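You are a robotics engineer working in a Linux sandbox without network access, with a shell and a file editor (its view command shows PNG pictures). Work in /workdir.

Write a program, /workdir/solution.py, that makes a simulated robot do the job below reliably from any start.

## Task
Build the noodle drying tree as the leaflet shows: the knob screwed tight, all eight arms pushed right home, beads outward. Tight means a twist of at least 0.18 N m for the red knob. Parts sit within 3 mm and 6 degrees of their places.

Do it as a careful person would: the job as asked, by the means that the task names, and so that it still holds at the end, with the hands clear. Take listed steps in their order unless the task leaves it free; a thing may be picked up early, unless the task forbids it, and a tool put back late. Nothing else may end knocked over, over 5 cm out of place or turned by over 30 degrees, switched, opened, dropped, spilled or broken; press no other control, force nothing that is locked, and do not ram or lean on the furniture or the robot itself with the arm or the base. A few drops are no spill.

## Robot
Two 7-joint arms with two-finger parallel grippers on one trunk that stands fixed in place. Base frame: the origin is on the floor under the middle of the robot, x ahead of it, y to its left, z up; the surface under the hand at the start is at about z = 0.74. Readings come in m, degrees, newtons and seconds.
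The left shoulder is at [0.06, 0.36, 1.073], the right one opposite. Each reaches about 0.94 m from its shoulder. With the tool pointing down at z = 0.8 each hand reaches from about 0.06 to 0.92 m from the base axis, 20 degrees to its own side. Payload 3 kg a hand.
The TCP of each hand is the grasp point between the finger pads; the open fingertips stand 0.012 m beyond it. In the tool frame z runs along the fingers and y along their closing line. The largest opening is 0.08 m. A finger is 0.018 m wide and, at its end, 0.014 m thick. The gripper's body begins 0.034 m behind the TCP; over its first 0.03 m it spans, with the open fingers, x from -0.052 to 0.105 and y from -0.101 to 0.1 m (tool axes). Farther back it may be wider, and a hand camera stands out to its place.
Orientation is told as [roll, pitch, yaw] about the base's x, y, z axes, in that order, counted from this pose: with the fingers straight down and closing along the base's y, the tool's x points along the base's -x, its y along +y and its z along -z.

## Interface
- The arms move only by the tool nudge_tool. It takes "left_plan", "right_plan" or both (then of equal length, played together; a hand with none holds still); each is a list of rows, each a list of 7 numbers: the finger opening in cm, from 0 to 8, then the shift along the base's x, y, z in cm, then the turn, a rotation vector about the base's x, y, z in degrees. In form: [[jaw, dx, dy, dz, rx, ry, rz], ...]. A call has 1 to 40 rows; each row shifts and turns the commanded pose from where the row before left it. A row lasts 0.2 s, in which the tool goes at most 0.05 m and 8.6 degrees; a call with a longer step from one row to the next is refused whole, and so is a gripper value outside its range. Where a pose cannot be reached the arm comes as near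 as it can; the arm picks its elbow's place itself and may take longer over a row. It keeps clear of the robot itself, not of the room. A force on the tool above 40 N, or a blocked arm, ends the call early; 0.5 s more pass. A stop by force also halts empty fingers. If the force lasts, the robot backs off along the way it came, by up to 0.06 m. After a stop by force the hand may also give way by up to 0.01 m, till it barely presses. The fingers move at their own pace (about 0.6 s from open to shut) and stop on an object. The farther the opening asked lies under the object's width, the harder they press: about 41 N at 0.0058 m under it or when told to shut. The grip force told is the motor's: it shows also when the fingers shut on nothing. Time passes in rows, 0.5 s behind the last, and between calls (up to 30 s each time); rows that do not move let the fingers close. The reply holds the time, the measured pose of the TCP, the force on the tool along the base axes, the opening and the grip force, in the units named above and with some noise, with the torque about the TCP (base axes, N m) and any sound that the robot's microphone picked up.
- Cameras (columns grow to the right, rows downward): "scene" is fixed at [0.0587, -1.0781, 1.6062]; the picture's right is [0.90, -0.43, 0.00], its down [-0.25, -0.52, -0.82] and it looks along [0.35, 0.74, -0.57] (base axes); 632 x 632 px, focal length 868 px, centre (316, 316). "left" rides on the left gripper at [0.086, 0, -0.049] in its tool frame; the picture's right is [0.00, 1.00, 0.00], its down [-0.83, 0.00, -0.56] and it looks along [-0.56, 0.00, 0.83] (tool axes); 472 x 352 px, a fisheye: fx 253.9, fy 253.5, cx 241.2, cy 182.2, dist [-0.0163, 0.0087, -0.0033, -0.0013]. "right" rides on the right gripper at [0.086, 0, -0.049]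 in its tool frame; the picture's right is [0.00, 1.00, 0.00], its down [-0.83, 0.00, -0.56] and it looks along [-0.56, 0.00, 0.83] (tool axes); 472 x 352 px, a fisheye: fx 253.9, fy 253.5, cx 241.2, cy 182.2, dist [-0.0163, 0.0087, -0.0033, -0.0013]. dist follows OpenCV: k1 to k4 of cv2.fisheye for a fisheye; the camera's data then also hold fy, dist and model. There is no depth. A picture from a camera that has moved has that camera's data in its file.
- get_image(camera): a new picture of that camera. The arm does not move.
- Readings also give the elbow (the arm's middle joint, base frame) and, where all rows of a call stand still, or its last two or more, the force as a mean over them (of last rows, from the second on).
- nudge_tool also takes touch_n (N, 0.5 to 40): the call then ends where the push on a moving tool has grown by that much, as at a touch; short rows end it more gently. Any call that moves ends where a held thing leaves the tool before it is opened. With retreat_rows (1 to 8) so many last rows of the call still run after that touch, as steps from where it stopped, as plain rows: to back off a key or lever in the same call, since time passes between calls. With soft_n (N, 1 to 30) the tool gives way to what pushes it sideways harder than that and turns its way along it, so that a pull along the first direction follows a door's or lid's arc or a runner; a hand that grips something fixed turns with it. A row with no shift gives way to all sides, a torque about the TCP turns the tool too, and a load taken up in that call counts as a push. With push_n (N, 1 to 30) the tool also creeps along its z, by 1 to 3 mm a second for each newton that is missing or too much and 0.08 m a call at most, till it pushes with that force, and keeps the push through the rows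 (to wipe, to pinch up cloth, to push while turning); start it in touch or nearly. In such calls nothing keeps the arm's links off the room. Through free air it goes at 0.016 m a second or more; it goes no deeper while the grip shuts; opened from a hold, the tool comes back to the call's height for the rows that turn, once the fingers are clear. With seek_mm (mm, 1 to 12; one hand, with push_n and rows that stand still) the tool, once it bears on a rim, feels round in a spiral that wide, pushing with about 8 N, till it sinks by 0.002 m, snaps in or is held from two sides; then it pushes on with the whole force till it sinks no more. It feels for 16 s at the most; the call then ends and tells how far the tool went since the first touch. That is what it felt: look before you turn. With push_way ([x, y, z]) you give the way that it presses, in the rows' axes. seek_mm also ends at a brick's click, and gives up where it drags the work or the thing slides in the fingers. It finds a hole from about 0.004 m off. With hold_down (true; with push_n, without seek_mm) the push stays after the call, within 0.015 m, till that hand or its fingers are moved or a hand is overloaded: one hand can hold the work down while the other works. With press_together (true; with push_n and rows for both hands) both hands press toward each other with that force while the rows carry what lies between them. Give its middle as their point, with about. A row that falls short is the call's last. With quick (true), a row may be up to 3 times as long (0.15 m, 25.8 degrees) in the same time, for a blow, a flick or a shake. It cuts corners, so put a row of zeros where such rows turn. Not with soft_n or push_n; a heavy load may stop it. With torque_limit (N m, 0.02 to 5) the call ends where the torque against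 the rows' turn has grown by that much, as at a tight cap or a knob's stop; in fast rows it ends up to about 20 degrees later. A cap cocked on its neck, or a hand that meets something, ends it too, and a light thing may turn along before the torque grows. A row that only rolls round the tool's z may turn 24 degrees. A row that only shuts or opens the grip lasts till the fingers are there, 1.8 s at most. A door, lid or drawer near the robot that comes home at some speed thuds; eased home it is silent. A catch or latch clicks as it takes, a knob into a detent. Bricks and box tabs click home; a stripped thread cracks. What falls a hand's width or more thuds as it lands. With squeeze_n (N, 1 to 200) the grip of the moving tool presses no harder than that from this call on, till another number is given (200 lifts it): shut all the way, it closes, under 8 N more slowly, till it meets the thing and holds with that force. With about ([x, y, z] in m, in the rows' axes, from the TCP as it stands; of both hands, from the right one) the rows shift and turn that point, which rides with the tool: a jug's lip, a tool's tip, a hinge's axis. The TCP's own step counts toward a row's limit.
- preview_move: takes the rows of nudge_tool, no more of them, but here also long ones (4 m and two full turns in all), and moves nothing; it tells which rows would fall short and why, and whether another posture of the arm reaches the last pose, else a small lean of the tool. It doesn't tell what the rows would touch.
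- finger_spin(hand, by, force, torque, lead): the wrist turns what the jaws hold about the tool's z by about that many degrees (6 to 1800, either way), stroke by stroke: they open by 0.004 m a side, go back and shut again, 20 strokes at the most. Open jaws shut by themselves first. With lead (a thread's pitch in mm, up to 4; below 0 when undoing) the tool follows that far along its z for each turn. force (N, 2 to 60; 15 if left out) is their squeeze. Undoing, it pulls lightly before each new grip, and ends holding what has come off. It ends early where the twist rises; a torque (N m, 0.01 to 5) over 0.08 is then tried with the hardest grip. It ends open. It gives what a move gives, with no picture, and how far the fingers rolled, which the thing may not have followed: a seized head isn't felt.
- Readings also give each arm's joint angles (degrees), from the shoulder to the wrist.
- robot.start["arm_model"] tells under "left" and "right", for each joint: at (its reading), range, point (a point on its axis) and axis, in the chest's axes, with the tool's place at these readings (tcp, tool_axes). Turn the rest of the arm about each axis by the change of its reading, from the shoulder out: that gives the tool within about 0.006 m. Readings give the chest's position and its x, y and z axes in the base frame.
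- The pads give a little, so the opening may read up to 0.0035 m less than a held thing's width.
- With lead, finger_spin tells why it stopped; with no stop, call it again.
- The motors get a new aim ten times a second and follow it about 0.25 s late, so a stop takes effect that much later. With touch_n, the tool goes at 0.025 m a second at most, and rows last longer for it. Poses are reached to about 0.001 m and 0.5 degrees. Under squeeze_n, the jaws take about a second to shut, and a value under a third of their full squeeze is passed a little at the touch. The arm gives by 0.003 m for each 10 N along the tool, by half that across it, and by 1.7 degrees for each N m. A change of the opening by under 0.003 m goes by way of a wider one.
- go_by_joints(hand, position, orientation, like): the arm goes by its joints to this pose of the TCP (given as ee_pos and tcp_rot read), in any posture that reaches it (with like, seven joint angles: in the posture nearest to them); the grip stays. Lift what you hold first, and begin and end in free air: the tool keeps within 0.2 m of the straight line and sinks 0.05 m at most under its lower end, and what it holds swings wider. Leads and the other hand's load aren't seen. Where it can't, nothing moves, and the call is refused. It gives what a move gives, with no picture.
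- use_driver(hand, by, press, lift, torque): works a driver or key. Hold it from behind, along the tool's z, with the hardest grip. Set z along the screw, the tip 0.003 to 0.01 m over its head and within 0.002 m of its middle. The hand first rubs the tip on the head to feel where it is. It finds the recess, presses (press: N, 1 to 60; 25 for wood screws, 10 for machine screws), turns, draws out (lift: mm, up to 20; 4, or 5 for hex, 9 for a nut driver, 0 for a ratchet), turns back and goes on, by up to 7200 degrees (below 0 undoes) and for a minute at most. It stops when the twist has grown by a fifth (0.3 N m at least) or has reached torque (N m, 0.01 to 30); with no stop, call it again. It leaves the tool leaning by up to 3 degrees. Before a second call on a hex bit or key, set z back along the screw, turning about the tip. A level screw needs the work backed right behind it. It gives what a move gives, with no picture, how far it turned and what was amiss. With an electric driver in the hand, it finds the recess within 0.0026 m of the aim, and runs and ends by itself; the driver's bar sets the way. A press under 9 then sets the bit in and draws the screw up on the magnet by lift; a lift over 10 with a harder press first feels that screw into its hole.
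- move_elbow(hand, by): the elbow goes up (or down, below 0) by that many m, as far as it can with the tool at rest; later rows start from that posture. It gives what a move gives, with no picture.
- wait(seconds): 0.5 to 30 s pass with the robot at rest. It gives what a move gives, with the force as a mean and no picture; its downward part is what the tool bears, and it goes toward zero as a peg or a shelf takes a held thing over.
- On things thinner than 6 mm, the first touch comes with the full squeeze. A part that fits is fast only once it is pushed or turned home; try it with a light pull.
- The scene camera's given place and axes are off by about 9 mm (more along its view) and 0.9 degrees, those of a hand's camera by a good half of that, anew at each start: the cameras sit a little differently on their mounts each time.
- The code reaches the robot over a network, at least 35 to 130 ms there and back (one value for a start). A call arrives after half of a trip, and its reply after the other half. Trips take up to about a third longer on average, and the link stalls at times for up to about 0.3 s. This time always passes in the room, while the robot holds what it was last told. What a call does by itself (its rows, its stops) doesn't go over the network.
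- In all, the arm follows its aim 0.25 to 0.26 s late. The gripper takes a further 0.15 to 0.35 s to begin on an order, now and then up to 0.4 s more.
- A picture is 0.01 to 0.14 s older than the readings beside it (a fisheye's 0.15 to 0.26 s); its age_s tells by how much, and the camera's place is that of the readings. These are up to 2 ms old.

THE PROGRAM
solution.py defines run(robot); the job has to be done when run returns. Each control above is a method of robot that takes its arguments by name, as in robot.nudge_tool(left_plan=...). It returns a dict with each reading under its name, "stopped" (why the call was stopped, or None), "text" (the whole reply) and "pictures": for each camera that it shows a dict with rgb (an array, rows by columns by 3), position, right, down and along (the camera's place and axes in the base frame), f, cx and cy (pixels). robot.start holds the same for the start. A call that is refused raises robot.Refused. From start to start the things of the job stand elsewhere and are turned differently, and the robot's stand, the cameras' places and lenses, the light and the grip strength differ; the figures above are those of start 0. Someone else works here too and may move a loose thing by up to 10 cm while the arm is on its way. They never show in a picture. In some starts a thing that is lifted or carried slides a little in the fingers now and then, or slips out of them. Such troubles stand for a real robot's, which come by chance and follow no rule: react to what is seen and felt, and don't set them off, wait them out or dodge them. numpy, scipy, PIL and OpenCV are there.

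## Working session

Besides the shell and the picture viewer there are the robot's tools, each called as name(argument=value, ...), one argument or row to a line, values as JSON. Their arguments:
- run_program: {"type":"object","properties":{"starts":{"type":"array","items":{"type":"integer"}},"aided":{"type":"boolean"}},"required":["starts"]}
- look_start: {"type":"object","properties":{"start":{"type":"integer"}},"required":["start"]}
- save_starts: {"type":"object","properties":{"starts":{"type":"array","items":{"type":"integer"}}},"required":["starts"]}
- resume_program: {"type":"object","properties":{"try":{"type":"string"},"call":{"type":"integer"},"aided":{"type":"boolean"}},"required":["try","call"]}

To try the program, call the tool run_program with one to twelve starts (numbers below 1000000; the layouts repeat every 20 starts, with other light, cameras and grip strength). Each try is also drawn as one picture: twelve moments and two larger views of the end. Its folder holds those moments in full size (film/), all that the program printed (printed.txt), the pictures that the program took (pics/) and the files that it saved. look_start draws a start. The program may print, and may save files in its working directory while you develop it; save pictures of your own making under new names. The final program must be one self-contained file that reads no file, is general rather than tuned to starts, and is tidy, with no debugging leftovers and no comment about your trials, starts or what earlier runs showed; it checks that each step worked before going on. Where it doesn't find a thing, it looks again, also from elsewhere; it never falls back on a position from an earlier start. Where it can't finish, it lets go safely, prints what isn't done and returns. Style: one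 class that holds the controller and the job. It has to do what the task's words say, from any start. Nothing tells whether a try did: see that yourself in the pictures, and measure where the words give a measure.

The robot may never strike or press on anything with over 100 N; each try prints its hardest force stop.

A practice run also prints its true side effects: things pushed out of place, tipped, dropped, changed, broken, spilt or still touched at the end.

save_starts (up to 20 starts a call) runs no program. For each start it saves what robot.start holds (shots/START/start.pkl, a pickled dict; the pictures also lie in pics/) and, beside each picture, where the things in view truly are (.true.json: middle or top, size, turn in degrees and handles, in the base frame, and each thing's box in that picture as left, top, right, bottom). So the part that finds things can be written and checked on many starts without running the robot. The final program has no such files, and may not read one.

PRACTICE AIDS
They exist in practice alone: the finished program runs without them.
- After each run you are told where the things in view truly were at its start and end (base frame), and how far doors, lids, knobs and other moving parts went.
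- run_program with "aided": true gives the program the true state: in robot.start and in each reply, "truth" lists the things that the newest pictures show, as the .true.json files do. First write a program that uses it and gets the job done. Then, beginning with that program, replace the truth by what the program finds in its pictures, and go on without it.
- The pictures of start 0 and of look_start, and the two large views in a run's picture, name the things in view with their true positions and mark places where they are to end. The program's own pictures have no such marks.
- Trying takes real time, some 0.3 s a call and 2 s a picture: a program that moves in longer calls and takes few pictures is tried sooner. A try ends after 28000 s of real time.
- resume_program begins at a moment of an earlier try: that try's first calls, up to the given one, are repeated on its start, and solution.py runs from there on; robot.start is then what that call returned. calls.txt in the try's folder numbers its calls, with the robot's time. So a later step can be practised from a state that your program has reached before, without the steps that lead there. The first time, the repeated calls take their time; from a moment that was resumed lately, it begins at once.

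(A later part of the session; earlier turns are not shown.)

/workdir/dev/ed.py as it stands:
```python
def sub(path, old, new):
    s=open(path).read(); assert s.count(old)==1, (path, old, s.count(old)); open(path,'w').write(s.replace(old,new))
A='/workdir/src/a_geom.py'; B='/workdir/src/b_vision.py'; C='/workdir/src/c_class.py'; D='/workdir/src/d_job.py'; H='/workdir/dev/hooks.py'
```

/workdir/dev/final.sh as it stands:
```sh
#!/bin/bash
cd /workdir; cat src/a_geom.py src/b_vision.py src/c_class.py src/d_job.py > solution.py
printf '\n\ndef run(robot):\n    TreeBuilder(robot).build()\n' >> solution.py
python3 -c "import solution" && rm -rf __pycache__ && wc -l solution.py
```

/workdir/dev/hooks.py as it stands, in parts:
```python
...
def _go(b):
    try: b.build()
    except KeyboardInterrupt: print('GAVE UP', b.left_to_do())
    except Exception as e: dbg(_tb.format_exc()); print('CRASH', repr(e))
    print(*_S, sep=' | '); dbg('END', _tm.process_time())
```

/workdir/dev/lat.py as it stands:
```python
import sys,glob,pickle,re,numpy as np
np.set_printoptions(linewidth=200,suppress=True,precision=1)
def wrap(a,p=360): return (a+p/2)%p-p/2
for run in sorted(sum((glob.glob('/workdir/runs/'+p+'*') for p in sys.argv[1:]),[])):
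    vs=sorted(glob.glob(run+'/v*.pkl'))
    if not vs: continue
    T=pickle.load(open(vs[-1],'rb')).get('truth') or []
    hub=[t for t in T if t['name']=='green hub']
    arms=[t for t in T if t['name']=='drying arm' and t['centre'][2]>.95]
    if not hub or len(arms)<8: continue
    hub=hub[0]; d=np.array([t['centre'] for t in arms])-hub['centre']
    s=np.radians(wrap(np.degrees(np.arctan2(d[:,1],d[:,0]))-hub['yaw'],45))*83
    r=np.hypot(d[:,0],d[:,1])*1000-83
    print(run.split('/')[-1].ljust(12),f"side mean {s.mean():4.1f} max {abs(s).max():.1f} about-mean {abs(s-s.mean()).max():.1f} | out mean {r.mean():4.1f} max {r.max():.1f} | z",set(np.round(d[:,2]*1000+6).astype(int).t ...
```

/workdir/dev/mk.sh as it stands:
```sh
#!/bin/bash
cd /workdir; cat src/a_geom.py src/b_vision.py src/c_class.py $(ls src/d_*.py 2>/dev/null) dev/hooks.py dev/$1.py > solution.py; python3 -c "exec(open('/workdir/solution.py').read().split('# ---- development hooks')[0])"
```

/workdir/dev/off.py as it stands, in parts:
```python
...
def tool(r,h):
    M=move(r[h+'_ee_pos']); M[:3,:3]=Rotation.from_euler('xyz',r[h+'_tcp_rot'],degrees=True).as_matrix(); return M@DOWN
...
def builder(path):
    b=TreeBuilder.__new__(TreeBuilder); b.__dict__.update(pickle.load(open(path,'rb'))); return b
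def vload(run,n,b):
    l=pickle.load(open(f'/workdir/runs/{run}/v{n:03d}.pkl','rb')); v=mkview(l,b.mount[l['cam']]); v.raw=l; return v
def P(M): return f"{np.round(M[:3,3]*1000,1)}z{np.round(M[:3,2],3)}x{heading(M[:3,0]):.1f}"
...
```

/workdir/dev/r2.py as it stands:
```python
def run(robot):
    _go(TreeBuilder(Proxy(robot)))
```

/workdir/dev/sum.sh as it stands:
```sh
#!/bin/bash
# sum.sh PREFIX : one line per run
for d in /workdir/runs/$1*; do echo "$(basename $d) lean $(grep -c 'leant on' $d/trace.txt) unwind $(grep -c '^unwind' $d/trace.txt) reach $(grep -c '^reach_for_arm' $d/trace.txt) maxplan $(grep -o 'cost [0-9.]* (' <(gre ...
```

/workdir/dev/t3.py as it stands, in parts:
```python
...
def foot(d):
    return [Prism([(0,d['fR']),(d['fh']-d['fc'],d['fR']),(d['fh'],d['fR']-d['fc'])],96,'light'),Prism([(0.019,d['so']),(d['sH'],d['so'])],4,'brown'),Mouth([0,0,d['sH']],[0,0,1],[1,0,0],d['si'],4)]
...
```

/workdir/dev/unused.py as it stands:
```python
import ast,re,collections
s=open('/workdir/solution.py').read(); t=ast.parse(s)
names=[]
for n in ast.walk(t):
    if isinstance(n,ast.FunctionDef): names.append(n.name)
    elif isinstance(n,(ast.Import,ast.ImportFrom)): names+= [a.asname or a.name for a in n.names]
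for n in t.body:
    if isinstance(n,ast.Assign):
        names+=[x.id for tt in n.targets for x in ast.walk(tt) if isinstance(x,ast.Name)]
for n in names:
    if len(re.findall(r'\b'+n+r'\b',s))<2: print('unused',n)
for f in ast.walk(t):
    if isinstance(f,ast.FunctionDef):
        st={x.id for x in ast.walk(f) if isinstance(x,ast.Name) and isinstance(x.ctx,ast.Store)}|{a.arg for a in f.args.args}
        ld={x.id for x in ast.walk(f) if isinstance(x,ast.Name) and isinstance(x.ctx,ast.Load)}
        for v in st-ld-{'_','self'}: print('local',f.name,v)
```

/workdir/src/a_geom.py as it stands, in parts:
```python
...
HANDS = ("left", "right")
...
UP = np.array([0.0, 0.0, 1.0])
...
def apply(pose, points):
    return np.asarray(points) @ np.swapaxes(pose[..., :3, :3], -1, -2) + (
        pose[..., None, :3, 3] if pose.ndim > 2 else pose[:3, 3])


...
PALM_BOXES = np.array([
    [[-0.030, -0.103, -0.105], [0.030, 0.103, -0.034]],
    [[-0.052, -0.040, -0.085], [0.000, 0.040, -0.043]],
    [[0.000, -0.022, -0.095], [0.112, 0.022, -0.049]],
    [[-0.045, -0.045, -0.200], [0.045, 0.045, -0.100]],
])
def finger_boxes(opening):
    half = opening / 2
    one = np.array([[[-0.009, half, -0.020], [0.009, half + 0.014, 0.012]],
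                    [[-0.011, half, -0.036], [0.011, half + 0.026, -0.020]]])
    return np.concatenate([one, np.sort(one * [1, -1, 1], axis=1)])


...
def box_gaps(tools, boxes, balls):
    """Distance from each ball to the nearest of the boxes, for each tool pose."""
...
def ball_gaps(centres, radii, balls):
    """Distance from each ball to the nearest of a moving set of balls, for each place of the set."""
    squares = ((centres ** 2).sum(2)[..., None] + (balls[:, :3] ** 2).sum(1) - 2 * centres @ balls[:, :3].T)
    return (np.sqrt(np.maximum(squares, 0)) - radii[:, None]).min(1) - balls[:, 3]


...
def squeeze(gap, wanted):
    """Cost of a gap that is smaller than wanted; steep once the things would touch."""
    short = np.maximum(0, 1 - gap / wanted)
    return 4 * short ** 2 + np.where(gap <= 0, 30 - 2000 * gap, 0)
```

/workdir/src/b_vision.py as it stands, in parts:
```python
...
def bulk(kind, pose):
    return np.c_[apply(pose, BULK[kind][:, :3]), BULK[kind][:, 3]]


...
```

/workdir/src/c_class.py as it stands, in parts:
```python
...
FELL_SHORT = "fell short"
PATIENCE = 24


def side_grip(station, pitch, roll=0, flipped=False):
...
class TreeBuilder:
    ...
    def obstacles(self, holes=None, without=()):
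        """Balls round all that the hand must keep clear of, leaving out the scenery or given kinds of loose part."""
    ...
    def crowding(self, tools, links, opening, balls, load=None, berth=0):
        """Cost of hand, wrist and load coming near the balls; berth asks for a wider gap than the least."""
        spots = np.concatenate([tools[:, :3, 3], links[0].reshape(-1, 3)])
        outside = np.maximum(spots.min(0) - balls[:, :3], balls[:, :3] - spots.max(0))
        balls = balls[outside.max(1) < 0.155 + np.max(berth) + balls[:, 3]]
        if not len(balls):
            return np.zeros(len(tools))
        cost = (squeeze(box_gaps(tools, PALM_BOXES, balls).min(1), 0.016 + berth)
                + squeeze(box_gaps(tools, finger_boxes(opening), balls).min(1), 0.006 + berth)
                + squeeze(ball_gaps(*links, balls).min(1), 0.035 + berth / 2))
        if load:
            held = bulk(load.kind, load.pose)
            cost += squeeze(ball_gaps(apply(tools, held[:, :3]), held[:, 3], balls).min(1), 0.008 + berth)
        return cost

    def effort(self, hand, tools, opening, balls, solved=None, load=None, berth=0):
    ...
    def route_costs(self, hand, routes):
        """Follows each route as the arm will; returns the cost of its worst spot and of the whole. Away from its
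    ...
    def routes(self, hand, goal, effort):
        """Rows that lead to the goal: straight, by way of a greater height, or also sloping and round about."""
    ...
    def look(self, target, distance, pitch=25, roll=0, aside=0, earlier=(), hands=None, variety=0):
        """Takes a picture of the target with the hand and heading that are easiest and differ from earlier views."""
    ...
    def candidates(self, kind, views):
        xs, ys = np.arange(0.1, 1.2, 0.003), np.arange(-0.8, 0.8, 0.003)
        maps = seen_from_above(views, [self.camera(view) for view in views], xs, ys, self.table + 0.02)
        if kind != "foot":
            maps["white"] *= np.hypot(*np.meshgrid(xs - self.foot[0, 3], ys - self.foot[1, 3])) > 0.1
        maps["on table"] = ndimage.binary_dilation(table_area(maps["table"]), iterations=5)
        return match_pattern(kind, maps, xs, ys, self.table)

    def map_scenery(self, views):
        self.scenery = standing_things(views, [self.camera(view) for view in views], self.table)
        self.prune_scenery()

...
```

```bash
cd /workdir; sed -n 281,560p src/d_job.py; cat runs/047_start73/printed.txt | head; ls -la runs/047_start73 runs/047_start73/pics
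```

```text
        balls, options = self.obstacles(without=[kind]), []
        for hand in HANDS:
            pick = self.worst_effort(hand, pose @ grips, [0 * UP, 0.06 * UP], OPENING[kind], balls)
            pick += dislikes + 40 * abs((pose @ grips)[:, 2, 1])
            for quarter in range(4):
                seat = SEATS[kind] @ yawed(90 * quarter)
                tools = self.post @ seat @ grips
                rise = ENTRY[kind] + STANDOFF + 0.03
                cost = pick + self.worst_effort(hand, tools, [0 * UP, rise * UP], OPENING[kind], balls)
                cost += norm(rotvec(tools @ inv(pose @ grips)), axis=1) / 120 + 2 * self.tried[kind, hand, quarter]
                options.append((cost.min(), hand, quarter, grips[cost.argmin()], seat))
        cost, hand, quarter, grip, seat = min(options, key=lambda option: option[0])
        self.tried[kind, hand, quarter] += 1
        return hand, grip, seat

    def carry_on(self, kind):
        """Fetches the post, the hub or the knob and lowers it onto its seat; returns the hand that holds it."""
        hand, grip, seat = self.choose_grip(kind, self.locate(kind)[0])
        self.fetch(hand, kind, 0, grip)
        self.line_up(hand, seat, (0.03, 0))
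        short = functools.partial(self.shortfall, hand, seat)
        if kind == "post":
            self.push_in(hand, seat, 0.015, 7, lambda: short() < 0.015 and self.feel_socket(hand))
        elif kind == "hub":
            self.push_in(hand, seat, 0.008, 7, lambda: short() < 0.005)
        else:
            own_weight = self.weigh(hand)
            self.push_in(hand, seat, 0.002, 3, lambda: short() < 0.012 and self.feel_thread(hand, own_weight))
        self.fitted.append(kind)
        return hand

    # ------------------------------------------------------------ the steps of the leaflet

    def fit_upright(self, kind):
        hand = self.carry_on(kind)
        self.release(hand, kind, -self.aim[hand][:3, 2])
        self.review()
        if kind not in self.fitted:
            raise RuntimeError(f"the {kind} did not stay in place")

    def reach_for_knob(self):
        """Puts open fingers round the knob on the post, straight from above; returns the hand."""
        tools = np.array([self.post @ SEATS["knob"] @ top_grip(KNOB_GRIP + THREAD_TRAVEL / 2, yaw, 0)
                          for yaw in range(0, 360, 15)])
        costs = {hand: self.worst_effort(hand, tools, [0 * UP, 0.06 * UP], OPENING["knob"], self.obstacles())
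                 for hand in HANDS}
        hand = min(HANDS, key=lambda hand: costs[hand].mean())
        tool = tools[costs[hand].argmin()]
        self.opening[hand] = OPENING["knob"]
        self.travel(hand, move(0.05 * UP) @ tool)
        self.settle(hand, move(0.05 * UP) @ tool)
        if self.shift(hand, -0.05 * UP, 0.005, touch_n=5):
            self.shift(hand, 0.05 * UP)
            raise RuntimeError("the fingers do not get round the knob")
        return hand

    def tip_knob(self, pose):
        """Picks up a knob that stands on its head, to put it back on its side, from where it can be stood up."""
        body, balls = move(apply(pose, KNOB_GRIP * UP)), self.obstacles(without=["knob"])
        picks, puts = (np.array([body @ top_grip(0, yaw, lean) for yaw in range(0, 360, 15)]) for lean in (50, -20))
        costs = np.array([self.effort(hand, picks, OPENING["knob"], balls)[0] for hand in HANDS])
        side, number = np.unravel_index(costs.argmin(), costs.shape)
        self.fetch(HANDS[side], "knob", 0, inv(pose) @ picks[number])
        self.load[HANDS[side]].home = puts[number] @ inv(picks[number]) @ pose

    def fit_knob(self):
        hand = None
        if "knob" not in self.fitted:
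            if self.locate("knob")[0][2, 2] < -0.85:
                return self.tip_knob(self.loose["knob"][0])
            hand = self.carry_on("knob")
            self.load[hand] = None
            if self.aim[hand][2, 2] > -0.998:
                self.release(hand, "knob", UP)
                hand = None
        hand = hand or self.reach_for_knob()
        self.tight = self.screw_down(hand)
        self.release(hand, "knob", UP)
        self.review()
        if not self.tight:
            raise RuntimeError("the knob is not tight on its seat")

    def screw_down(self, hand):
        """Spins the knob down, then turns it slowly with a firm grip; tells whether the twist rose to TIGHT."""
        centre = self.aim[hand][:2, 3]
        for _ in range(5):
            reply = self.note(self.robot.finger_spin(hand=hand, by=720, force=20, torque=0.8 * TIGHT, lead=1.0))
            tool = self.aim[hand] = self.tool(hand)
            self.opening[hand] = self.state[hand + "_grip_width"]
            if self.opening[hand] < HELD_WIDTH["knob"] - 0.005:
                break
            self.line(hand, move(*centre, tool[2, 3]) @ yawed(twist_between(DOWN, tool)) @ DOWN)
            if reply["stopped"]:
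                self.set_opening(hand, 0)
                start = self.aim[hand]
                stopped = self.play(hand, [start @ yawed(0.6 * row) for row in range(1, 41)], torque_limit=TIGHT)
                if "torque" in (stopped or ""):
                    return True
        return False

    def arm_costs(self, hand, poses, rolls, way):
        """Costs by pose, grip and roll of holding an arm there: alone, and added by an arm in each hole."""
        grips = np.array([[yawed(roll) @ grip for roll in rolls] for _, grip in GRIPS["arm"]])
        seated, drawn = ((np.array(poses) @ move(0, 0, out))[:, None, None] @ grips for out in (0, way))
        tools = np.array([seated, move(0.07 * UP) @ drawn] + [drawn, seated @ move(-0.05 * UP)] * (way > 0))
        shape, tools = tools.shape[:4], tools.reshape(-1, 4, 4)
        alone, links = self.effort(hand, tools, OPENING["arm"], self.obstacles(holes=(), without=["arm"]))
        beside = [self.crowding(tools, links, OPENING["arm"], bulk("arm", self.hub() @ hole_pose(k))) for k in range(8)]
        return alone.reshape(shape).max(0) + abs(rolls) / 40, np.reshape(beside, (8, *shape)).max(1)

    def arm_dislikes(self, holes):
        """Dislike by hand, hole and grip; it grows with each try."""
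        return np.array([[[dislike + 2 * self.tried[hand, hole, number]
                           for number, (dislike, _) in enumerate(GRIPS["arm"])] for hole in holes] for hand in HANDS])

    def plan_arm(self, rods):
        """Plans all arms that are left, the first four side by side, and returns how to fit the next one."""
        empty = [hole for hole in range(8) if hole not in self.filled]
        seats = [self.hub() @ hole_pose(hole) for hole in empty]
        picks = [self.arm_costs(hand, rods, ARM_ROLLS[:3], 0) for hand in HANDS]
        puts = [self.arm_costs(hand, seats, ARM_ROLLS, ENTRY["arm"] + STANDOFF) for hand in HANDS]
        dislikes = self.arm_dislikes(empty)

        def given(tables, filled):
            return np.array([alone + beside[list(filled)].sum(0) for alone, beside in tables])

        @functools.cache
        def totals(filled):
            """Costs by hole, rod, hand and grip."""
            pick, put = given(picks, filled).min(-1), given(puts, filled).min(-1) + dislikes
            return put.transpose(1, 0, 2)[:, None] + pick.transpose(1, 0, 2)

        halves = [{(first + k) % 8 for k in range(4)} for first in range(8)]
        halves = [half for half in halves if half >= self.filled or half <= self.filled] or [self.filled]
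        plans = []
        for half in halves:
            early, late = (itertools.permutations(hole for hole in empty if (hole in half) == inside)
                           for inside in (True, False))
            for order in {(first + last)[:len(rods)] for first, last in itertools.product(early, late)}:
                costs = np.array([totals(frozenset(self.filled.union(order[:step])))[empty.index(hole)].min((1, 2))
                                  for step, hole in enumerate(order)])
                steps, chosen = linear_sum_assignment(costs)
                plans.append((costs[steps, chosen].sum(), order[0], chosen[0]))
        _, hole, rod = min(plans)
        costs = totals(frozenset(self.filled))[empty.index(hole), rod]
        side, number = np.unravel_index(costs.argmin(), costs.shape)
        self.tried[HANDS[side], hole, number] += 1
        pick_roll = ARM_ROLLS[given(picks, self.filled)[side, rod, number].argmin()]
        put_roll = ARM_ROLLS[given(puts, self.filled)[side, empty.index(hole), number].argmin()]
        return SimpleNamespace(hand=HANDS[side], hole=hole, rod=rod, roll=pick_roll - put_roll, cost=costs.min(),
                               grip=yawed(put_roll) @ GRIPS["arm"][number][1])

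    def press_home(self, hand, hole, in_view):
        """Presses an arm that is in its hole right home and lets go. The tree leans away under the push, so the
        depth is checked by sight, and the hand lets the tree come nearly back before it opens."""
        self.filled.add(hole)
        self.load[hand].home = None
        at_rest, seat = self.post, SEATS["hub"] @ hole_pose(hole)
        for force in (4, 4.5) if in_view else (4,):
            if in_view:
                if not self.see_fitted("hub", [self.picture(hand)]) or self.shortfall(hand, seat) < PROUD:
                    break
                aimed = nudged([0, 0, 1000 * self.shortfall(hand, seat), 0, -0.5, 0])
                self.line(hand, self.post @ seat @ aimed @ inv(self.load[hand].pose))
            self.ease_in(hand, seat, force)
        self.post = at_rest
        self.shift(hand, max(0, -0.002 - self.shortfall(hand, seat)) * (self.post @ seat)[:3, 2], 0.0008, soft_n=1)
        self.release(hand, "arm", -self.aim[hand][:3, 2])
        self.doubtful = len(self.filled) == 8 or not in_view
        if not self.doubtful:
            views = [self.picture(hand)]
            self.doubtful = not self.see_fitted("hub", views) or self.see_arm(hole, views) is None

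    def fit_arm(self):
        plan = self.plan_arm(self.locate("arm", 8 - len(self.filled)))
        seat = SEATS["hub"] @ hole_pose(plan.hole)
        self.fetch(plan.hand, "arm", plan.rod, plan.grip, plan.roll)
        self.line_up(plan.hand, seat, (0.075, 0.04))
        self.push_in(plan.hand, seat, 0.02, 3, lambda: self.ease_in(plan.hand, seat, 3.5) < 0.004)
        self.press_home(plan.hand, plan.hole, self.faces_seat(plan.hand))

    def reach_for_arm(self, hole, pose):
        """Brings open fingers before an arm that is in its hole; returns the hand, its grip and the way back."""
        tables = [self.arm_costs(hand, [pose], ARM_ROLLS, STANDOFF) for hand in HANDS]
        costs = np.array([alone[0] + beside[list(self.filled - {hole}), 0].sum(0) for alone, beside in tables])
        costs += self.arm_dislikes([hole])[:, 0, :, None]
        side, number, roll = np.unravel_index(costs.argmin(), costs.shape)
        hand, grip = HANDS[side], yawed(ARM_ROLLS[roll]) @ GRIPS["arm"][number][1]
        self.tried[hand, hole, number] += 1
        back = -(pose @ grip)[:3, 2]
        self.opening[hand] = OPENING["arm"]
        self.travel(hand, move(0.05 * back) @ pose @ grip)
        return hand, grip, back

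    def press_again(self):
        """Takes hold of an arm that stands proud in its hole and presses it home."""
        hole, pose = self.proud.popitem()
        hand, grip, back = self.reach_for_arm(hole, pose)
        self.grasp(hand, "arm", pose, grip, back)
        self.tried["press", hole] += 1
        self.press_home(hand, hole, False)

    def straighten(self):
        """Sets an arm that lies askew straight, by all but shutting the fingers round the place where it belongs."""
        hole = self.askew.pop()
        self.tried["straighten", hole] += 1
        pose = self.hub() @ hole_pose(hole) @ turn(0, DROOP, 0)
        hand, grip, back = self.reach_for_arm(hole, pose)
        if self.settle(hand, pose @ grip):
            self.set_opening(hand, 0.0106)
        self.release(hand, "arm", back)
        self.doubtful = not self.askew

    # ------------------------------------------------------------ the whole job

    def left_to_do(self):
        items = [f"the {kind} is not on" for kind in SEATS if kind not in self.fitted]
        items += ["the knob is not tight"] * (not self.tight)
        items += [f"{8 - len(self.filled)} of the arms are not in"] * (len(self.filled) < 8)
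        items += [f"{len(self.proud)} of the arms are not right home"] * bool(self.proud)
        items += [f"{len(self.askew)} of the arms lie askew"] * bool(self.askew)
        return items + ["the tree is not checked"] * self.doubtful

    def next_step(self):
        holding = [hand for hand in HANDS if self.load[hand]]
        if holding:
            self.put_back(holding[0])
        elif not self.calibrated:
            self.take_stock()
        elif self.doubtful:
            self.review()
        elif len(self.fitted) < 2:
            self.fit_upright("hub" if self.fitted else "post")
        elif not self.tight:
            self.fit_knob()
        elif self.proud:
            self.press_again()
        elif len(self.filled) < 8:
            self.fit_arm()
        else:
            self.straighten()

    def attempt(self, step, *arguments):
        try:
            step(*arguments)
        except (RuntimeError, self.robot.Refused) as setback:
            print(f"Setback: {setback}")
            self.doubtful = True

    def set_down(self, hand):
        """The last resort with a load: straight down till it bears, and let go."""
        self.shift(hand, (self.table - self.aim[hand][2, 3]) * UP, 0.004, touch_n=3)
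        self.release(hand, self.load[hand].kind, UP)

    def build(self):
        """Works step by step; after any setback it puts down what it holds and looks how far the tree really is."""
        farthest, fruitless = 0, 0
        while self.left_to_do() and fruitless < PATIENCE:
            self.attempt(self.next_step)
            progress = len(self.fitted) + self.tight + len(self.filled)
            farthest, fruitless = max(farthest, progress), 0 if progress > farthest else fruitless + 1
        undone = self.left_to_do()
        for hand in HANDS:
            for way in (self.put_back, self.set_down):
                if self.load[hand]:
                    self.attempt(way, hand)
            self.attempt(self.park, hand)
        print("Not done: " + "; ".join(undone) if undone else "The drying tree is built.")
runs/047_start73:
total 7316
drwxr-xr-x   4 agent agent    4096 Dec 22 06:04 .
drwxr-xr-x 140 agent agent    4096 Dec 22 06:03 ..
-rw-r--r--   1 agent agent    1062 Jan  1  1970 calls.txt
drwxr-xr-x   2 agent agent    4096 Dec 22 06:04 film
-rw-r--r--   1 agent agent 1308219 Jan  1  1970 film.png
drwxr-xr-x   2 agent agent    4096 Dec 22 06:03 pics
-rw-r--r--   1 agent agent       0 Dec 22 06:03 printed.txt
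-rw-r--r--   1 agent agent   98244 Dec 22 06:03 solution.py
-rw-r--r--   1 agent agent    5637 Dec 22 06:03 step0000.pkl
-rw-r--r--   1 agent agent    3411 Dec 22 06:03 step0000.pkl.state
-rw-r--r--   1 agent agent    2185 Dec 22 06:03 trace.txt
-rw-r--r--   1 agent agent  502754 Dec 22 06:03 v001.pkl
-rw-r--r--   1 agent agent  502866 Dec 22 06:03 v002.pkl
-rw-r--r--   1 agent agent  502759 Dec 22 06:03 v003.pkl
-rw-r--r--   1 agent agent  502872 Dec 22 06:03 v004.pkl
-rw-r--r--   1 agent agent  503005 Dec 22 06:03 v005.pkl
-rw-r--r--   1 agent agent  502875 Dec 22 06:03 v006.pkl
-rw-r--r--   1 agent agent  503014 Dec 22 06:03 v007.pkl
-rw-r--r--   1 agent agent  503017 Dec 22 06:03 v008.pkl
-rw-r--r--   1 agent agent  503007 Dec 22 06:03 v009.pkl
-rw-r--r--   1 agent agent  503005 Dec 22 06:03 v010.pkl
-rw-r--r--   1 agent agent  502760 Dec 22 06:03 v011.pkl
-rw-r--r--   1 agent agent  503007 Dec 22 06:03 v012.pkl

runs/047_start73/pics:
total 3616
drwxr-xr-x 2 agent agent   4096 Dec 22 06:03 .
drwxr-xr-x 4 agent agent   4096 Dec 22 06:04 ..
-rw-r--r-- 1 agent agent    274 Jan  1  1970 000_left.json
-rw-r--r-- 1 agent agent 221689 Jan  1  1970 000_left.png
-rw-r--r-- 1 agent agent    273 Jan  1  1970 000_right.json
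-rw-r--r-- 1 agent agent 219227 Jan  1  1970 000_right.png
-rw-r--r-- 1 agent agent    199 Jan  1  1970 000_scene.json
-rw-r--r-- 1 agent agent 572871 Jan  1  1970 000_scene.png
-rw-r--r-- 1 agent agent    273 Jan  1  1970 007_left.json
-rw-r--r-- 1 agent agent 222131 Jan  1  1970 007_left.png
-rw-r--r-- 1 agent agent    272 Jan  1  1970 011_left.json
-rw-r--r-- 1 agent agent 219857 Jan  1  1970 011_left.png
-rw-r--r-- 1 agent agent    273 Jan  1  1970 018_right.json
-rw-r--r-- 1 agent agent 212908 Jan  1  1970 018_right.png
-rw-r--r-- 1 agent agent    273 Jan  1  1970 023_right.json
-rw-r--r-- 1 agent agent 226809 Jan  1  1970 023_right.png
-rw-r--r-- 1 agent agent    275 Jan  1  1970 028_right.json
-rw-r--r-- 1 agent agent 209344 Jan  1  1970 028_right.png
-rw-r--r-- 1 agent agent    279 Jan  1  1970 032_right.json
-rw-r--r-- 1 agent agent 208270 Jan  1  1970 032_right.png
-rw-r--r-- 1 agent agent    280 Jan  1  1970 038_right.json
-rw-r--r-- 1 agent agent 210663 Jan  1  1970 038_right.png
-rw-r--r-- 1 agent agent    279 Jan  1  1970 042_right.json
-rw-r--r-- 1 agent agent 219875 Jan  1  1970 042_right.png
-rw-r--r-- 1 agent agent    278 Jan  1  1970 047_right.json
-rw-r--r-- 1 agent agent 214216 Jan  1  1970 047_right.png
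-rw-r--r-- 1 agent agent    278 Jan  1  1970 052_right.json
-rw-r--r-- 1 agent agent 221307 Jan  1  1970 052_right.png
-rw-r--r-- 1 agent agent    278 Jan  1  1970 060_left.json
-rw-r--r-- 1 agent agent 214301 Jan  1  1970 060_left.png
-rw-r--r-- 1 agent agent    278 Jan  1  1970 064_left.json
-rw-r--r-- 1 agent agent 206897 Jan  1  1970 064_left.png
```

```bash
cd /workdir; cat dev/off.py; sed -n 275,298p src/c_class.py; free -m; cat /sys/fs/cgroup/memory.max 2>/dev/null; cat /sys/fs/cgroup/memory.events 2>/dev/null; grep -h "route_costs" runs/04[5-7]*/trace.txt | awk '{print $3, $NF}' | sed 's/[n()s]//g' | sort -k2 -n -r | head
```

```text
import sys,pickle,time,glob
exec(open('/workdir/src/a_geom.py').read()+open('/workdir/src/b_vision.py').read()+open('/workdir/src/c_class.py').read()+''.join(open(f).read() for f in sorted(glob.glob('/workdir/src/d_*.py'))))
sys.path.insert(0,'/workdir/dev')
from show import sheet
np.set_printoptions(linewidth=200,suppress=True,precision=2)
LAY=pickle.load(open('/workdir/dev/lay.pkl','rb'))
def tool(r,h):
    M=move(r[h+'_ee_pos']); M[:3,:3]=Rotation.from_euler('xyz',r[h+'_tcp_rot'],degrees=True).as_matrix(); return M@DOWN
def mkview(l,mount=CAMERA_MOUNT):
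    p,h,r=l['pic'],l['cam'],l['read']
    lens=SimpleNamespace(focal=np.array([p['f'],p['fy']]),centre=np.array([p['cx'],p['cy']]),dist=np.array(p['dist']))
    rgb=p['rgb'].astype(np.float32); m=(rgb[...,2]>1.25*rgb[...,0])&(rgb[...,2]>1.08*rgb[...,1])&(rgb.sum(2)>100)
    if m.mean()>.05: rgb=rgb*(TABLE_COLOUR/np.median(rgb[m],0)).astype(np.float32)
    clear=clear_pixels(lens,rgb.shape[:2],mount,r[h+'_grip_width'])
    return SimpleNamespace(hand=h,tool=tool(r,h),lens=lens,rgb=rgb,tints=tints(rgb),clear=clear,well_clear=cv2.erode(clear,np.ones((19,19))))
def truth(i):
    D=LAY[i]; out={}
    for k,n in dict(foot='marble foot',hub='green hub',knob='red knob').items(): x=D[n][0]; out[k]=[move(*x['centre'][:2],.74)@yawed(x['yaw'])]
    x=D['square post'][0]; out['post']=[move(x['centre'])@yawed(x['yaw']+180)@LYING@move(0,0,-.1155)]
    out['arm']=[move(x['centre'])@yawed(x['yaw']+90)@LYING@move(0,0,-.069) for x in D['drying arm']]
    return out
def overlay(view,items,g=.75):
    im=(255*(np.clip(view.rgb,0,255)/255)**g*(.6+.4*view.clear[...,None])).astype(np.uint8); im=cv2.resize(im,None,fx=2,fy=2,interpolation=cv2.INTER_CUBIC)
    for shape,pose in items:
        for q in outline(shape,pose,view)[1]: cv2.circle(im,tuple(np.round(((q+.5)*2-.5)*8).astype(int).tolist()),7,(255,255,0),-1,cv2.LINE_AA,3)
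    return im

def builder(path):
    b=TreeBuilder.__new__(TreeBuilder); b.__dict__.update(pickle.load(open(path,'rb'))); return b
def vload(run,n,b):
    l=pickle.load(open(f'/workdir/runs/{run}/v{n:03d}.pkl','rb')); v=mkview(l,b.mount[l['cam']]); v.raw=l; return v
def P(M): return f"{np.round(M[:3,3]*1000,1)}z{np.round(M[:3,2],3)}x{heading(M[:3,0]):.1f}"
def F(r): return f"sup {r.support:.2f} sh{r.shares} sc {r.scatter:.2f} d{r.values}"
def crop(im,view,point,half=110):
    q=(project(view.lens,point[None])[0]*2).astype(int); im=np.pad(im,((half,half),(half,half),(0,0))); q=np.clip(q,0,[943,703]); return im[q[1]:q[1]+2*half,q[0]:q[0]+2*half]
    def travel(self, hand, goal, making_room=True):
        """Takes the hand to the goal through free air, setting out afresh if the arm gets wound up."""
        if making_room:
            self.park(OTHER[hand])
        for afresh in (False, True):
            if afresh or self.wound_up(hand):
                self.unwind(hand)
            self.raise_elbow(hand)
            route = self.find_route(hand, goal)
            stopped = self.play(hand, route) if route else FELL_SHORT
            if not stopped and (afresh or not self.wound_up(hand)):
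                return self.raise_elbow(hand)
            if stopped not in (None, FELL_SHORT):
                raise RuntimeError(f"the {hand} arm was held up on its way: {stopped}")
        raise RuntimeError(f"no free way for the {hand} arm")

    def wound_up(self, hand):
        return abs(self.joints(hand)[2]) > 75

    def blocked(self, hand, tool, opening):
        """Whether the arm, going on from its present posture, cannot take this pose close by or meets a part.
        The scenery is mapped too large for so fine a test; the last stretch is felt."""
        solved = inverse(self.arms[hand], tool[None], self.joints(hand)[None], 6)
        return self.effort(hand, tool[None], opening, self.obstacles(without=["scenery"]), solved)[0][0] > BLOCKED
               total        used        free      shared  buff/cache   available
Mem:            3984         373        2850          13        1010        3611
Swap:              0           0           0
108 15.3
54 10.9
96 8.8
96 8.3
54 8.1
108 7.9
74 7.0
66 6.4
148 6.3
108 6.3
```

```bash
cd /workdir; cat > /tmp/m73.py <<'E'
exec(open('/workdir/dev/off.py').read())
import resource,tracemalloc
run='047_start73'
b=builder(f'/workdir/runs/{run}/step0000.pkl')
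vs=[vload(run,n,b) for n in range(1,13)]
views=vs[:4]
b.foot=b.candidates('foot',views)[0][1]
for kind in b.loose: b.loose[kind]=[p for _,p in b.candidates(kind,views)[:8 if kind=='arm' else 1]]
b.map_scenery(views)
b.state=vs[11].raw['read']; b.aim={h:b.tool(h) for h in HANDS}; b.aim['right']=b.parking['right'].pose
print(len(b.scenery),len(b.obstacles()),P(b.foot))
class Stop(Exception): pass
def travel(hand,goal,**k):
    print('goal',P(goal))
    for e in range(3):
        rs=b.routes(hand,goal,e); tracemalloc.start(); t=time.time()
        w,c=b.route_costs(hand,rs); print(e,len(rs),sum(map(len,rs)),'worst',w[c.argmin()],c.min(),'peak MB',tracemalloc.get_traced_memory()[1]/1e6,time.time()-t,flush=True); tracemalloc.stop()
    raise Stop
b.travel=travel
try: b.look(b.foot[:3,3]+.03*UP,.21,20,28,-12,vs[10:12],['left'],variety=3)
except Stop: pass
E
(ulimit -v 6000000; python3 /tmp/m73.py 2>&1 | tail -12)
```

```text
992 1224 [ 595. -110.  740.]z[0. 0. 1.]x0.0
goal [629.8 -73.6 903.2]z[-0.53 -0.2  -0.82]x-100.0
0 2 52 worst 71.3699317098617 128.24183552119973 peak MB 10.050028 0.08710408210754395
1 10 376 worst 71.3699317098617 128.24183552119976 peak MB 67.5961 0.23744916915893555
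2 148 6099 worst 1.161445442372532 1.435343883784038 peak MB 1283.606478 9.700583457946777
```

```bash
cd /workdir; cp -r src dev/src_047; cat > /tmp/e.py <<'E'
import sys; sys.path.insert(0,'/workdir/dev')
from ed import *
sub(C,'''        spots = np.concatenate([tools[:, :3, 3], links[0].reshape(-1, 3)])
        outside = np.maximum(spots.min(0) - balls[:, :3], balls[:, :3] - spots.max(0))
        balls = balls[outside.max(1) < 0.155 + np.max(berth) + balls[:, 3]]
        if not len(balls):
            return np.zeros(len(tools))
        cost = (squeeze(box_gaps(tools, PALM_BOXES, balls).min(1), 0.016 + berth)
                + squeeze(box_gaps(tools, finger_boxes(opening), balls).min(1), 0.006 + berth)
                + squeeze(ball_gaps(*links, balls).min(1), 0.035 + berth / 2))
        if load:
            held = bulk(load.kind, load.pose)
            cost += squeeze(ball_gaps(apply(tools, held[:, :3]), held[:, 3], balls).min(1), 0.008 + berth)
        return cost
''','''        (centres, radii), fingers, berth = links, finger_boxes(opening), np.broadcast_to(berth, len(tools))
        held = bulk(load.kind, load.pose) if load else None
        gaps = np.ones((4, len(tools)))
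        for first in range(0, len(tools), BATCH):
            batch = slice(first, first + BATCH)
            spots = np.concatenate([tools[batch, :3, 3], centres[batch].reshape(-1, 3)])
            outside = np.maximum(spots.min(0) - balls[:, :3], balls[:, :3] - spots.max(0))
            near = balls[outside.max(1) < 0.16 + berth[batch].max() + balls[:, 3]]
            if len(near):
                gaps[0, batch] = box_gaps(tools[batch], PALM_BOXES, near).min(1)
                gaps[1, batch] = box_gaps(tools[batch], fingers, near).min(1)
                gaps[2, batch] = ball_gaps(centres[batch], radii, near).min(1)
                if load:
                    gaps[3, batch] = ball_gaps(apply(tools[batch], held[:, :3]), held[:, 3], near).min(1)
        return squeeze(gaps, np.array([0.016 + berth, 0.006 + berth, 0.035 + berth / 2, 0.008 + berth])).sum(0)
''')
sub(C,'''PATIENCE = 24
''','''PATIENCE = 24
BATCH = 48
''')
E
python3 /tmp/e.py; python3 /tmp/m73.py
```

```text
992 1224 [ 595. -110.  740.]z[0. 0. 1.]x0.0
goal [629.8 -73.6 903.2]z[-0.53 -0.2  -0.82]x-100.0
0 2 52 worst 71.3699317098617 128.24183552119973 peak MB 4.78854 0.07587599754333496
1 10 376 worst 71.3699317098617 128.24183552119976 peak MB 6.237308 0.18257474899291992
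2 148 6099 worst 1.161445442372532 1.435343883784038 peak MB 28.113609 1.1162161827087402
```

```bash
cd /workdir; python3 dev/unused.py; awk 'length>120 {print FILENAME": "FNR}' src/*.py; sed -i "s/dbg('END', _tm.process_time())/dbg('END', _tm.process_time(), 'maxrss MB', __import__('resource').getrusage(0).ru_maxrss \/\/ 1024)/" dev/r2.py dev/hooks.py; grep -c maxrss dev/r2.py dev/hooks.py; dev/mk.sh r2; df -h /workdir | tail -1; du -sh runs
```

```text
unused _os
unused _resume
unused run
unused __getattr__
unused _at
dev/r2.py:0
dev/hooks.py:1
/dev/vda        252G  9.2G   73G  12% /
7.7G	runs
```

run_program(
  starts=[73,66,34,35],
  aided=true,
)

```text
start 73: the program ran to its end; ended at 1132 s after 609 calls; force stops 0; side effects: none; picture: runs/048_start73/film.png
truly, at the start (base frame, m): marble foot middle [0.596, -0.109, 0.767], turned 45.0 degrees; square post middle [0.642, 0.132, 0.752], turned 127.0 degrees; green hub middle [0.487, -0.491, 0.759], turned -102.0 degrees; drying arm middle [0.382, 0.296, 0.763], turned -81.0 degrees; drying arm middle [0.388, 0.257, 0.763], turned -81.0 degrees; drying arm middle [0.393, 0.22, 0.763], turned -81.0 degrees; drying arm middle [0.399, 0.182, 0.763], turned -81.0 degrees; drying arm middle [0.489, -0.272, 0.763], turned -90.0 degrees; drying arm middle [0.489, -0.312, 0.763], turned -90.0 degrees; drying arm middle [0.489, -0.35, 0.763], turned -90.0 degrees; drying arm middle [0.489, -0.386, 0.763], turned -90.0 degrees; red knob middle [0.76, -0.443, 0.757], turned 178.0 degrees; notched rest middle [0.495, -0.33, 0.751], turned -90.0 degrees; leaflet middle [0.891, -0.011, 0.873], turned -107.0 degrees; notched rest middle [0.396, 0.24, 0.751], turned -81.0 degrees
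truly, at the end (base frame, m): marble foot middle [0.596, -0.109, 0.767], turned 45.0 degrees; square post middle [0.596, -0.109, 0.88], turned -135.0 degrees; green hub middle [0.596, -0.109, 0.969], turned -134.0 degrees; drying arm middle [0.679, -0.108, 0.961], turned -90.0 degrees; drying arm middle [0.654, -0.049, 0.961], turned -44.0 degrees; drying arm middle [0.538, -0.169, 0.961], turned 136.0 degrees; drying arm middle [0.513, -0.11, 0.961], turned 90.0 degrees; drying arm middle [0.595, -0.026, 0.961], turned 1.0 degrees; drying arm middle [0.597, -0.192, 0.961], turned -179.0 degrees; drying arm middle [0.536, -0.051, 0.961], turned 45.0 degrees; drying arm middle [0.655, -0.167, 0.961], turned -135.0 degrees; red knob middle [0.596, -0.109, 1.005], turned 116.0 degrees; notched rest middle [0.495, -0.332, 0.751], turned -90.0 degrees
The drying tree is built.

start 66: the program ran to its end; ended at 1076 s after 569 calls; force stops 0; side effects: none; picture: runs/048_start66/film.png
truly, at the start (base frame, m): marble foot middle [0.74, 0.014, 0.767], turned 51.0 degrees; square post middle [0.81, 0.291, 0.752], turned 58.0 degrees; green hub middle [0.524, -0.003, 0.759], turned 135.0 degrees; drying arm middle [0.637, 0.357, 0.763], turned -108.0 degrees; drying arm middle [0.624, 0.319, 0.763], turned -108.0 degrees; drying arm middle [0.613, 0.283, 0.763], turned -108.0 degrees; drying arm middle [0.601, 0.247, 0.763], turned -108.0 degrees; drying arm middle [0.512, -0.214, 0.763], turned -82.0 degrees; drying arm middle [0.517, -0.254, 0.763], turned -82.0 degrees; drying arm middle [0.523, -0.291, 0.763], turned -82.0 degrees; drying arm middle [0.528, -0.327, 0.763], turned -82.0 degrees; red knob middle [0.6, -0.404, 0.757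], turned 51.0 degrees; notched rest middle [0.526, -0.271, 0.751], turned -82.0 degrees; notched rest middle [0.625, 0.3, 0.751], turned -108.0 degrees
truly, at the end (base frame, m): marble foot middle [0.74, 0.014, 0.767], turned 51.0 degrees; square post middle [0.74, 0.014, 0.88], turned 51.0 degrees; green hub middle [0.741, 0.014, 0.969], turned 51.0 degrees; drying arm middle [0.658, 0.005, 0.961], turned 97.0 degrees; drying arm middle [0.793, 0.079, 0.961], turned -38.0 degrees; drying arm middle [0.688, -0.051, 0.961], turned 141.0 degrees; drying arm middle [0.731, 0.097, 0.961], turned 6.0 degrees; drying arm middle [0.823, 0.024, 0.961], turned -79.0 degrees; drying arm middle [0.806, -0.038, 0.961], turned -132.0 degrees; drying arm middle [0.75, -0.068, 0.961], turned -174.0 degrees; drying arm middle [0.675, 0.066, 0.961], turned 52.0 degrees; red knob middle [0.74, 0.014, 1.005], turned -9.0 degrees
The drying tree is built.

start 34: the program ran to its end; ended at 1206 s after 638 calls; force stops 0; side effects: none; picture: runs/048_start34/film.png
truly, at the start (base frame, m): marble foot middle [0.444, 0.059, 0.767], turned -96.0 degrees; square post middle [0.679, 0.176, 0.752], turned 118.0 degrees; green hub middle [0.591, -0.185, 0.759], turned 72.0 degrees; drying arm middle [0.478, 0.33, 0.763], turned -71.0 degrees; drying arm middle [0.491, 0.293, 0.763], turned -71.0 degrees; drying arm middle [0.503, 0.257, 0.763], turned -71.0 degrees; drying arm middle [0.515, 0.221, 0.763], turned -71.0 degrees; drying arm middle [0.409, -0.1, 0.763], turned -69.0 degrees; drying arm middle [0.424, -0.137, 0.763], turned -69.0 degrees; drying arm middle [0.437, -0.173, 0.763], turned -69.0 degrees; drying arm middle [0.451, -0.207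, 0.763], turned -69.0 degrees; red knob middle [0.516, -0.363, 0.757], turned -35.0 degrees; notched rest middle [0.502, 0.277, 0.751], turned -71.0 degrees; notched rest middle [0.436, -0.152, 0.751], turned -69.0 degrees; leaflet middle [0.91, -0.057, 0.873], turned -97.0 degrees
truly, at the end (base frame, m): marble foot middle [0.444, 0.059, 0.767], turned -96.0 degrees; square post middle [0.444, 0.059, 0.88], turned 174.0 degrees; green hub middle [0.444, 0.059, 0.969], turned 84.0 degrees; drying arm middle [0.452, 0.142, 0.961], turned -5.0 degrees; drying arm middle [0.527, 0.051, 0.961], turned -96.0 degrees; drying arm middle [0.508, 0.113, 0.961], turned -51.0 degrees; drying arm middle [0.497, -0.005, 0.961], turned -141.0 degrees; drying arm middle [0.361, 0.068, 0.961], turned 85.0 degrees; drying arm middle [0.39, 0.123, 0.961], turned 40.0 degrees; drying arm middle [0.379, 0.007, 0.961], turned 128.0 degrees; drying arm middle [0.436, -0.024, 0.961], turned 174.0 degrees; red knob middle [0.444, 0.059, 1.005], turned -58.0 degrees
The drying tree is built.
#136 the post slipped out of the fingers

start 35: the program ran to its end; ended at 1293 s after 702 calls; force stops 0; side effects: none; picture: runs/048_start35/film.png
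truly, at the start (base frame, m): marble foot middle [0.534, 0.018, 0.767], turned -153.0 degrees; square post middle [0.727, 0.267, 0.752], turned 81.0 degrees; green hub middle [0.659, -0.234, 0.759], turned 63.0 degrees; drying arm middle [0.428, 0.304, 0.763], turned -66.0 degrees; drying arm middle [0.444, 0.267, 0.763], turned -66.0 degrees; drying arm middle [0.46, 0.233, 0.763], turned -66.0 degrees; drying arm middle [0.475, 0.198, 0.763], turned -66.0 degrees; drying arm middle [0.462, -0.294, 0.763], turned -101.0 degrees; drying arm middle [0.454, -0.333, 0.763], turned -101.0 degrees; drying arm middle [0.447, -0.37, 0.763], turned -101.0 degrees; drying arm middle [0.441, -0.406, 0.763], turned -101.0 degrees; red knob middle [0.679, -0.38, 0.757], turned 170.0 degrees; notched rest middle [0.457, 0.253, 0.751], turned -66.0 degrees; notched rest middle [0.457, -0.352, 0.751], turned -101.0 degrees; leaflet middle [0.918, -0.153, 0.873], turned -101.0 degrees
truly, at the end (base frame, m): marble foot middle [0.534, 0.018, 0.767], turned -153.0 degrees; square post middle [0.534, 0.018, 0.88], turned -153.0 degrees; green hub middle [0.534, 0.018, 0.969], turned 27.0 degrees; drying arm middle [0.509, -0.061, 0.961], turned 163.0 degrees; drying arm middle [0.46, -0.019, 0.961], turned 117.0 degrees; drying arm middle [0.609, 0.056, 0.961], turned -64.0 degrees; drying arm middle [0.56, 0.097, 0.961], turned -19.0 degrees; drying arm middle [0.455, 0.044, 0.961], turned 72.0 degrees; drying arm middle [0.497, 0.093, 0.961], turned 26.0 degrees; drying arm middle [0.614, -0.007, 0.961], turned -108.0 degrees; drying arm middle [0.572, -0.056, 0.961], turned -152.0 degrees; red knob middle [0.534, 0.018, 1.005], turned -180.0 degrees; notched rest middle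 [0.457, -0.351, 0.751], turned -101.0 degrees
The drying tree is built.
#136 the post no longer lies where it was
```

```bash
cd /workdir; grep -h END runs/048_*/trace.txt; dev/sum.sh 048; python3 dev/lat.py 048; dev/final.sh; cp solution.py dev/final_049.py; grep -n "truth\|pickle\|open(" solution.py
```

```text
END 38.920920405 maxrss MB 319
END 43.925818997 maxrss MB 304
END 42.772695925 maxrss MB 313
END 40.653464341 maxrss MB 319
048_start34 lean 0 unwind 1 reach 3 maxplan 0.1 maxroute 39.2 setbacks 1
048_start35 lean 0 unwind 2 reach 6 maxplan  maxroute 2.3 setbacks 1
048_start66 lean 0 unwind 0 reach 2 maxplan 6.4 maxroute 438.0 setbacks 0
048_start73 lean 0 unwind 1 reach 3 maxplan 0.6 maxroute 131.2 setbacks 0
048_start34  side mean  0.7 max 1.7 about-mean 1.2 | out mean  0.4 max 0.7 | z {-2}
048_start35  side mean -0.1 max 1.1 about-mean 1.0 | out mean  0.3 max 1.1 | z {-2}
048_start66  side mean  0.6 max 1.4 about-mean 0.9 | out mean  0.3 max 1.0 | z {-2}
048_start73  side mean -0.3 max 0.7 about-mean 0.4 | out mean  0.1 max 0.5 | z {-2}
1724 solution.py
```

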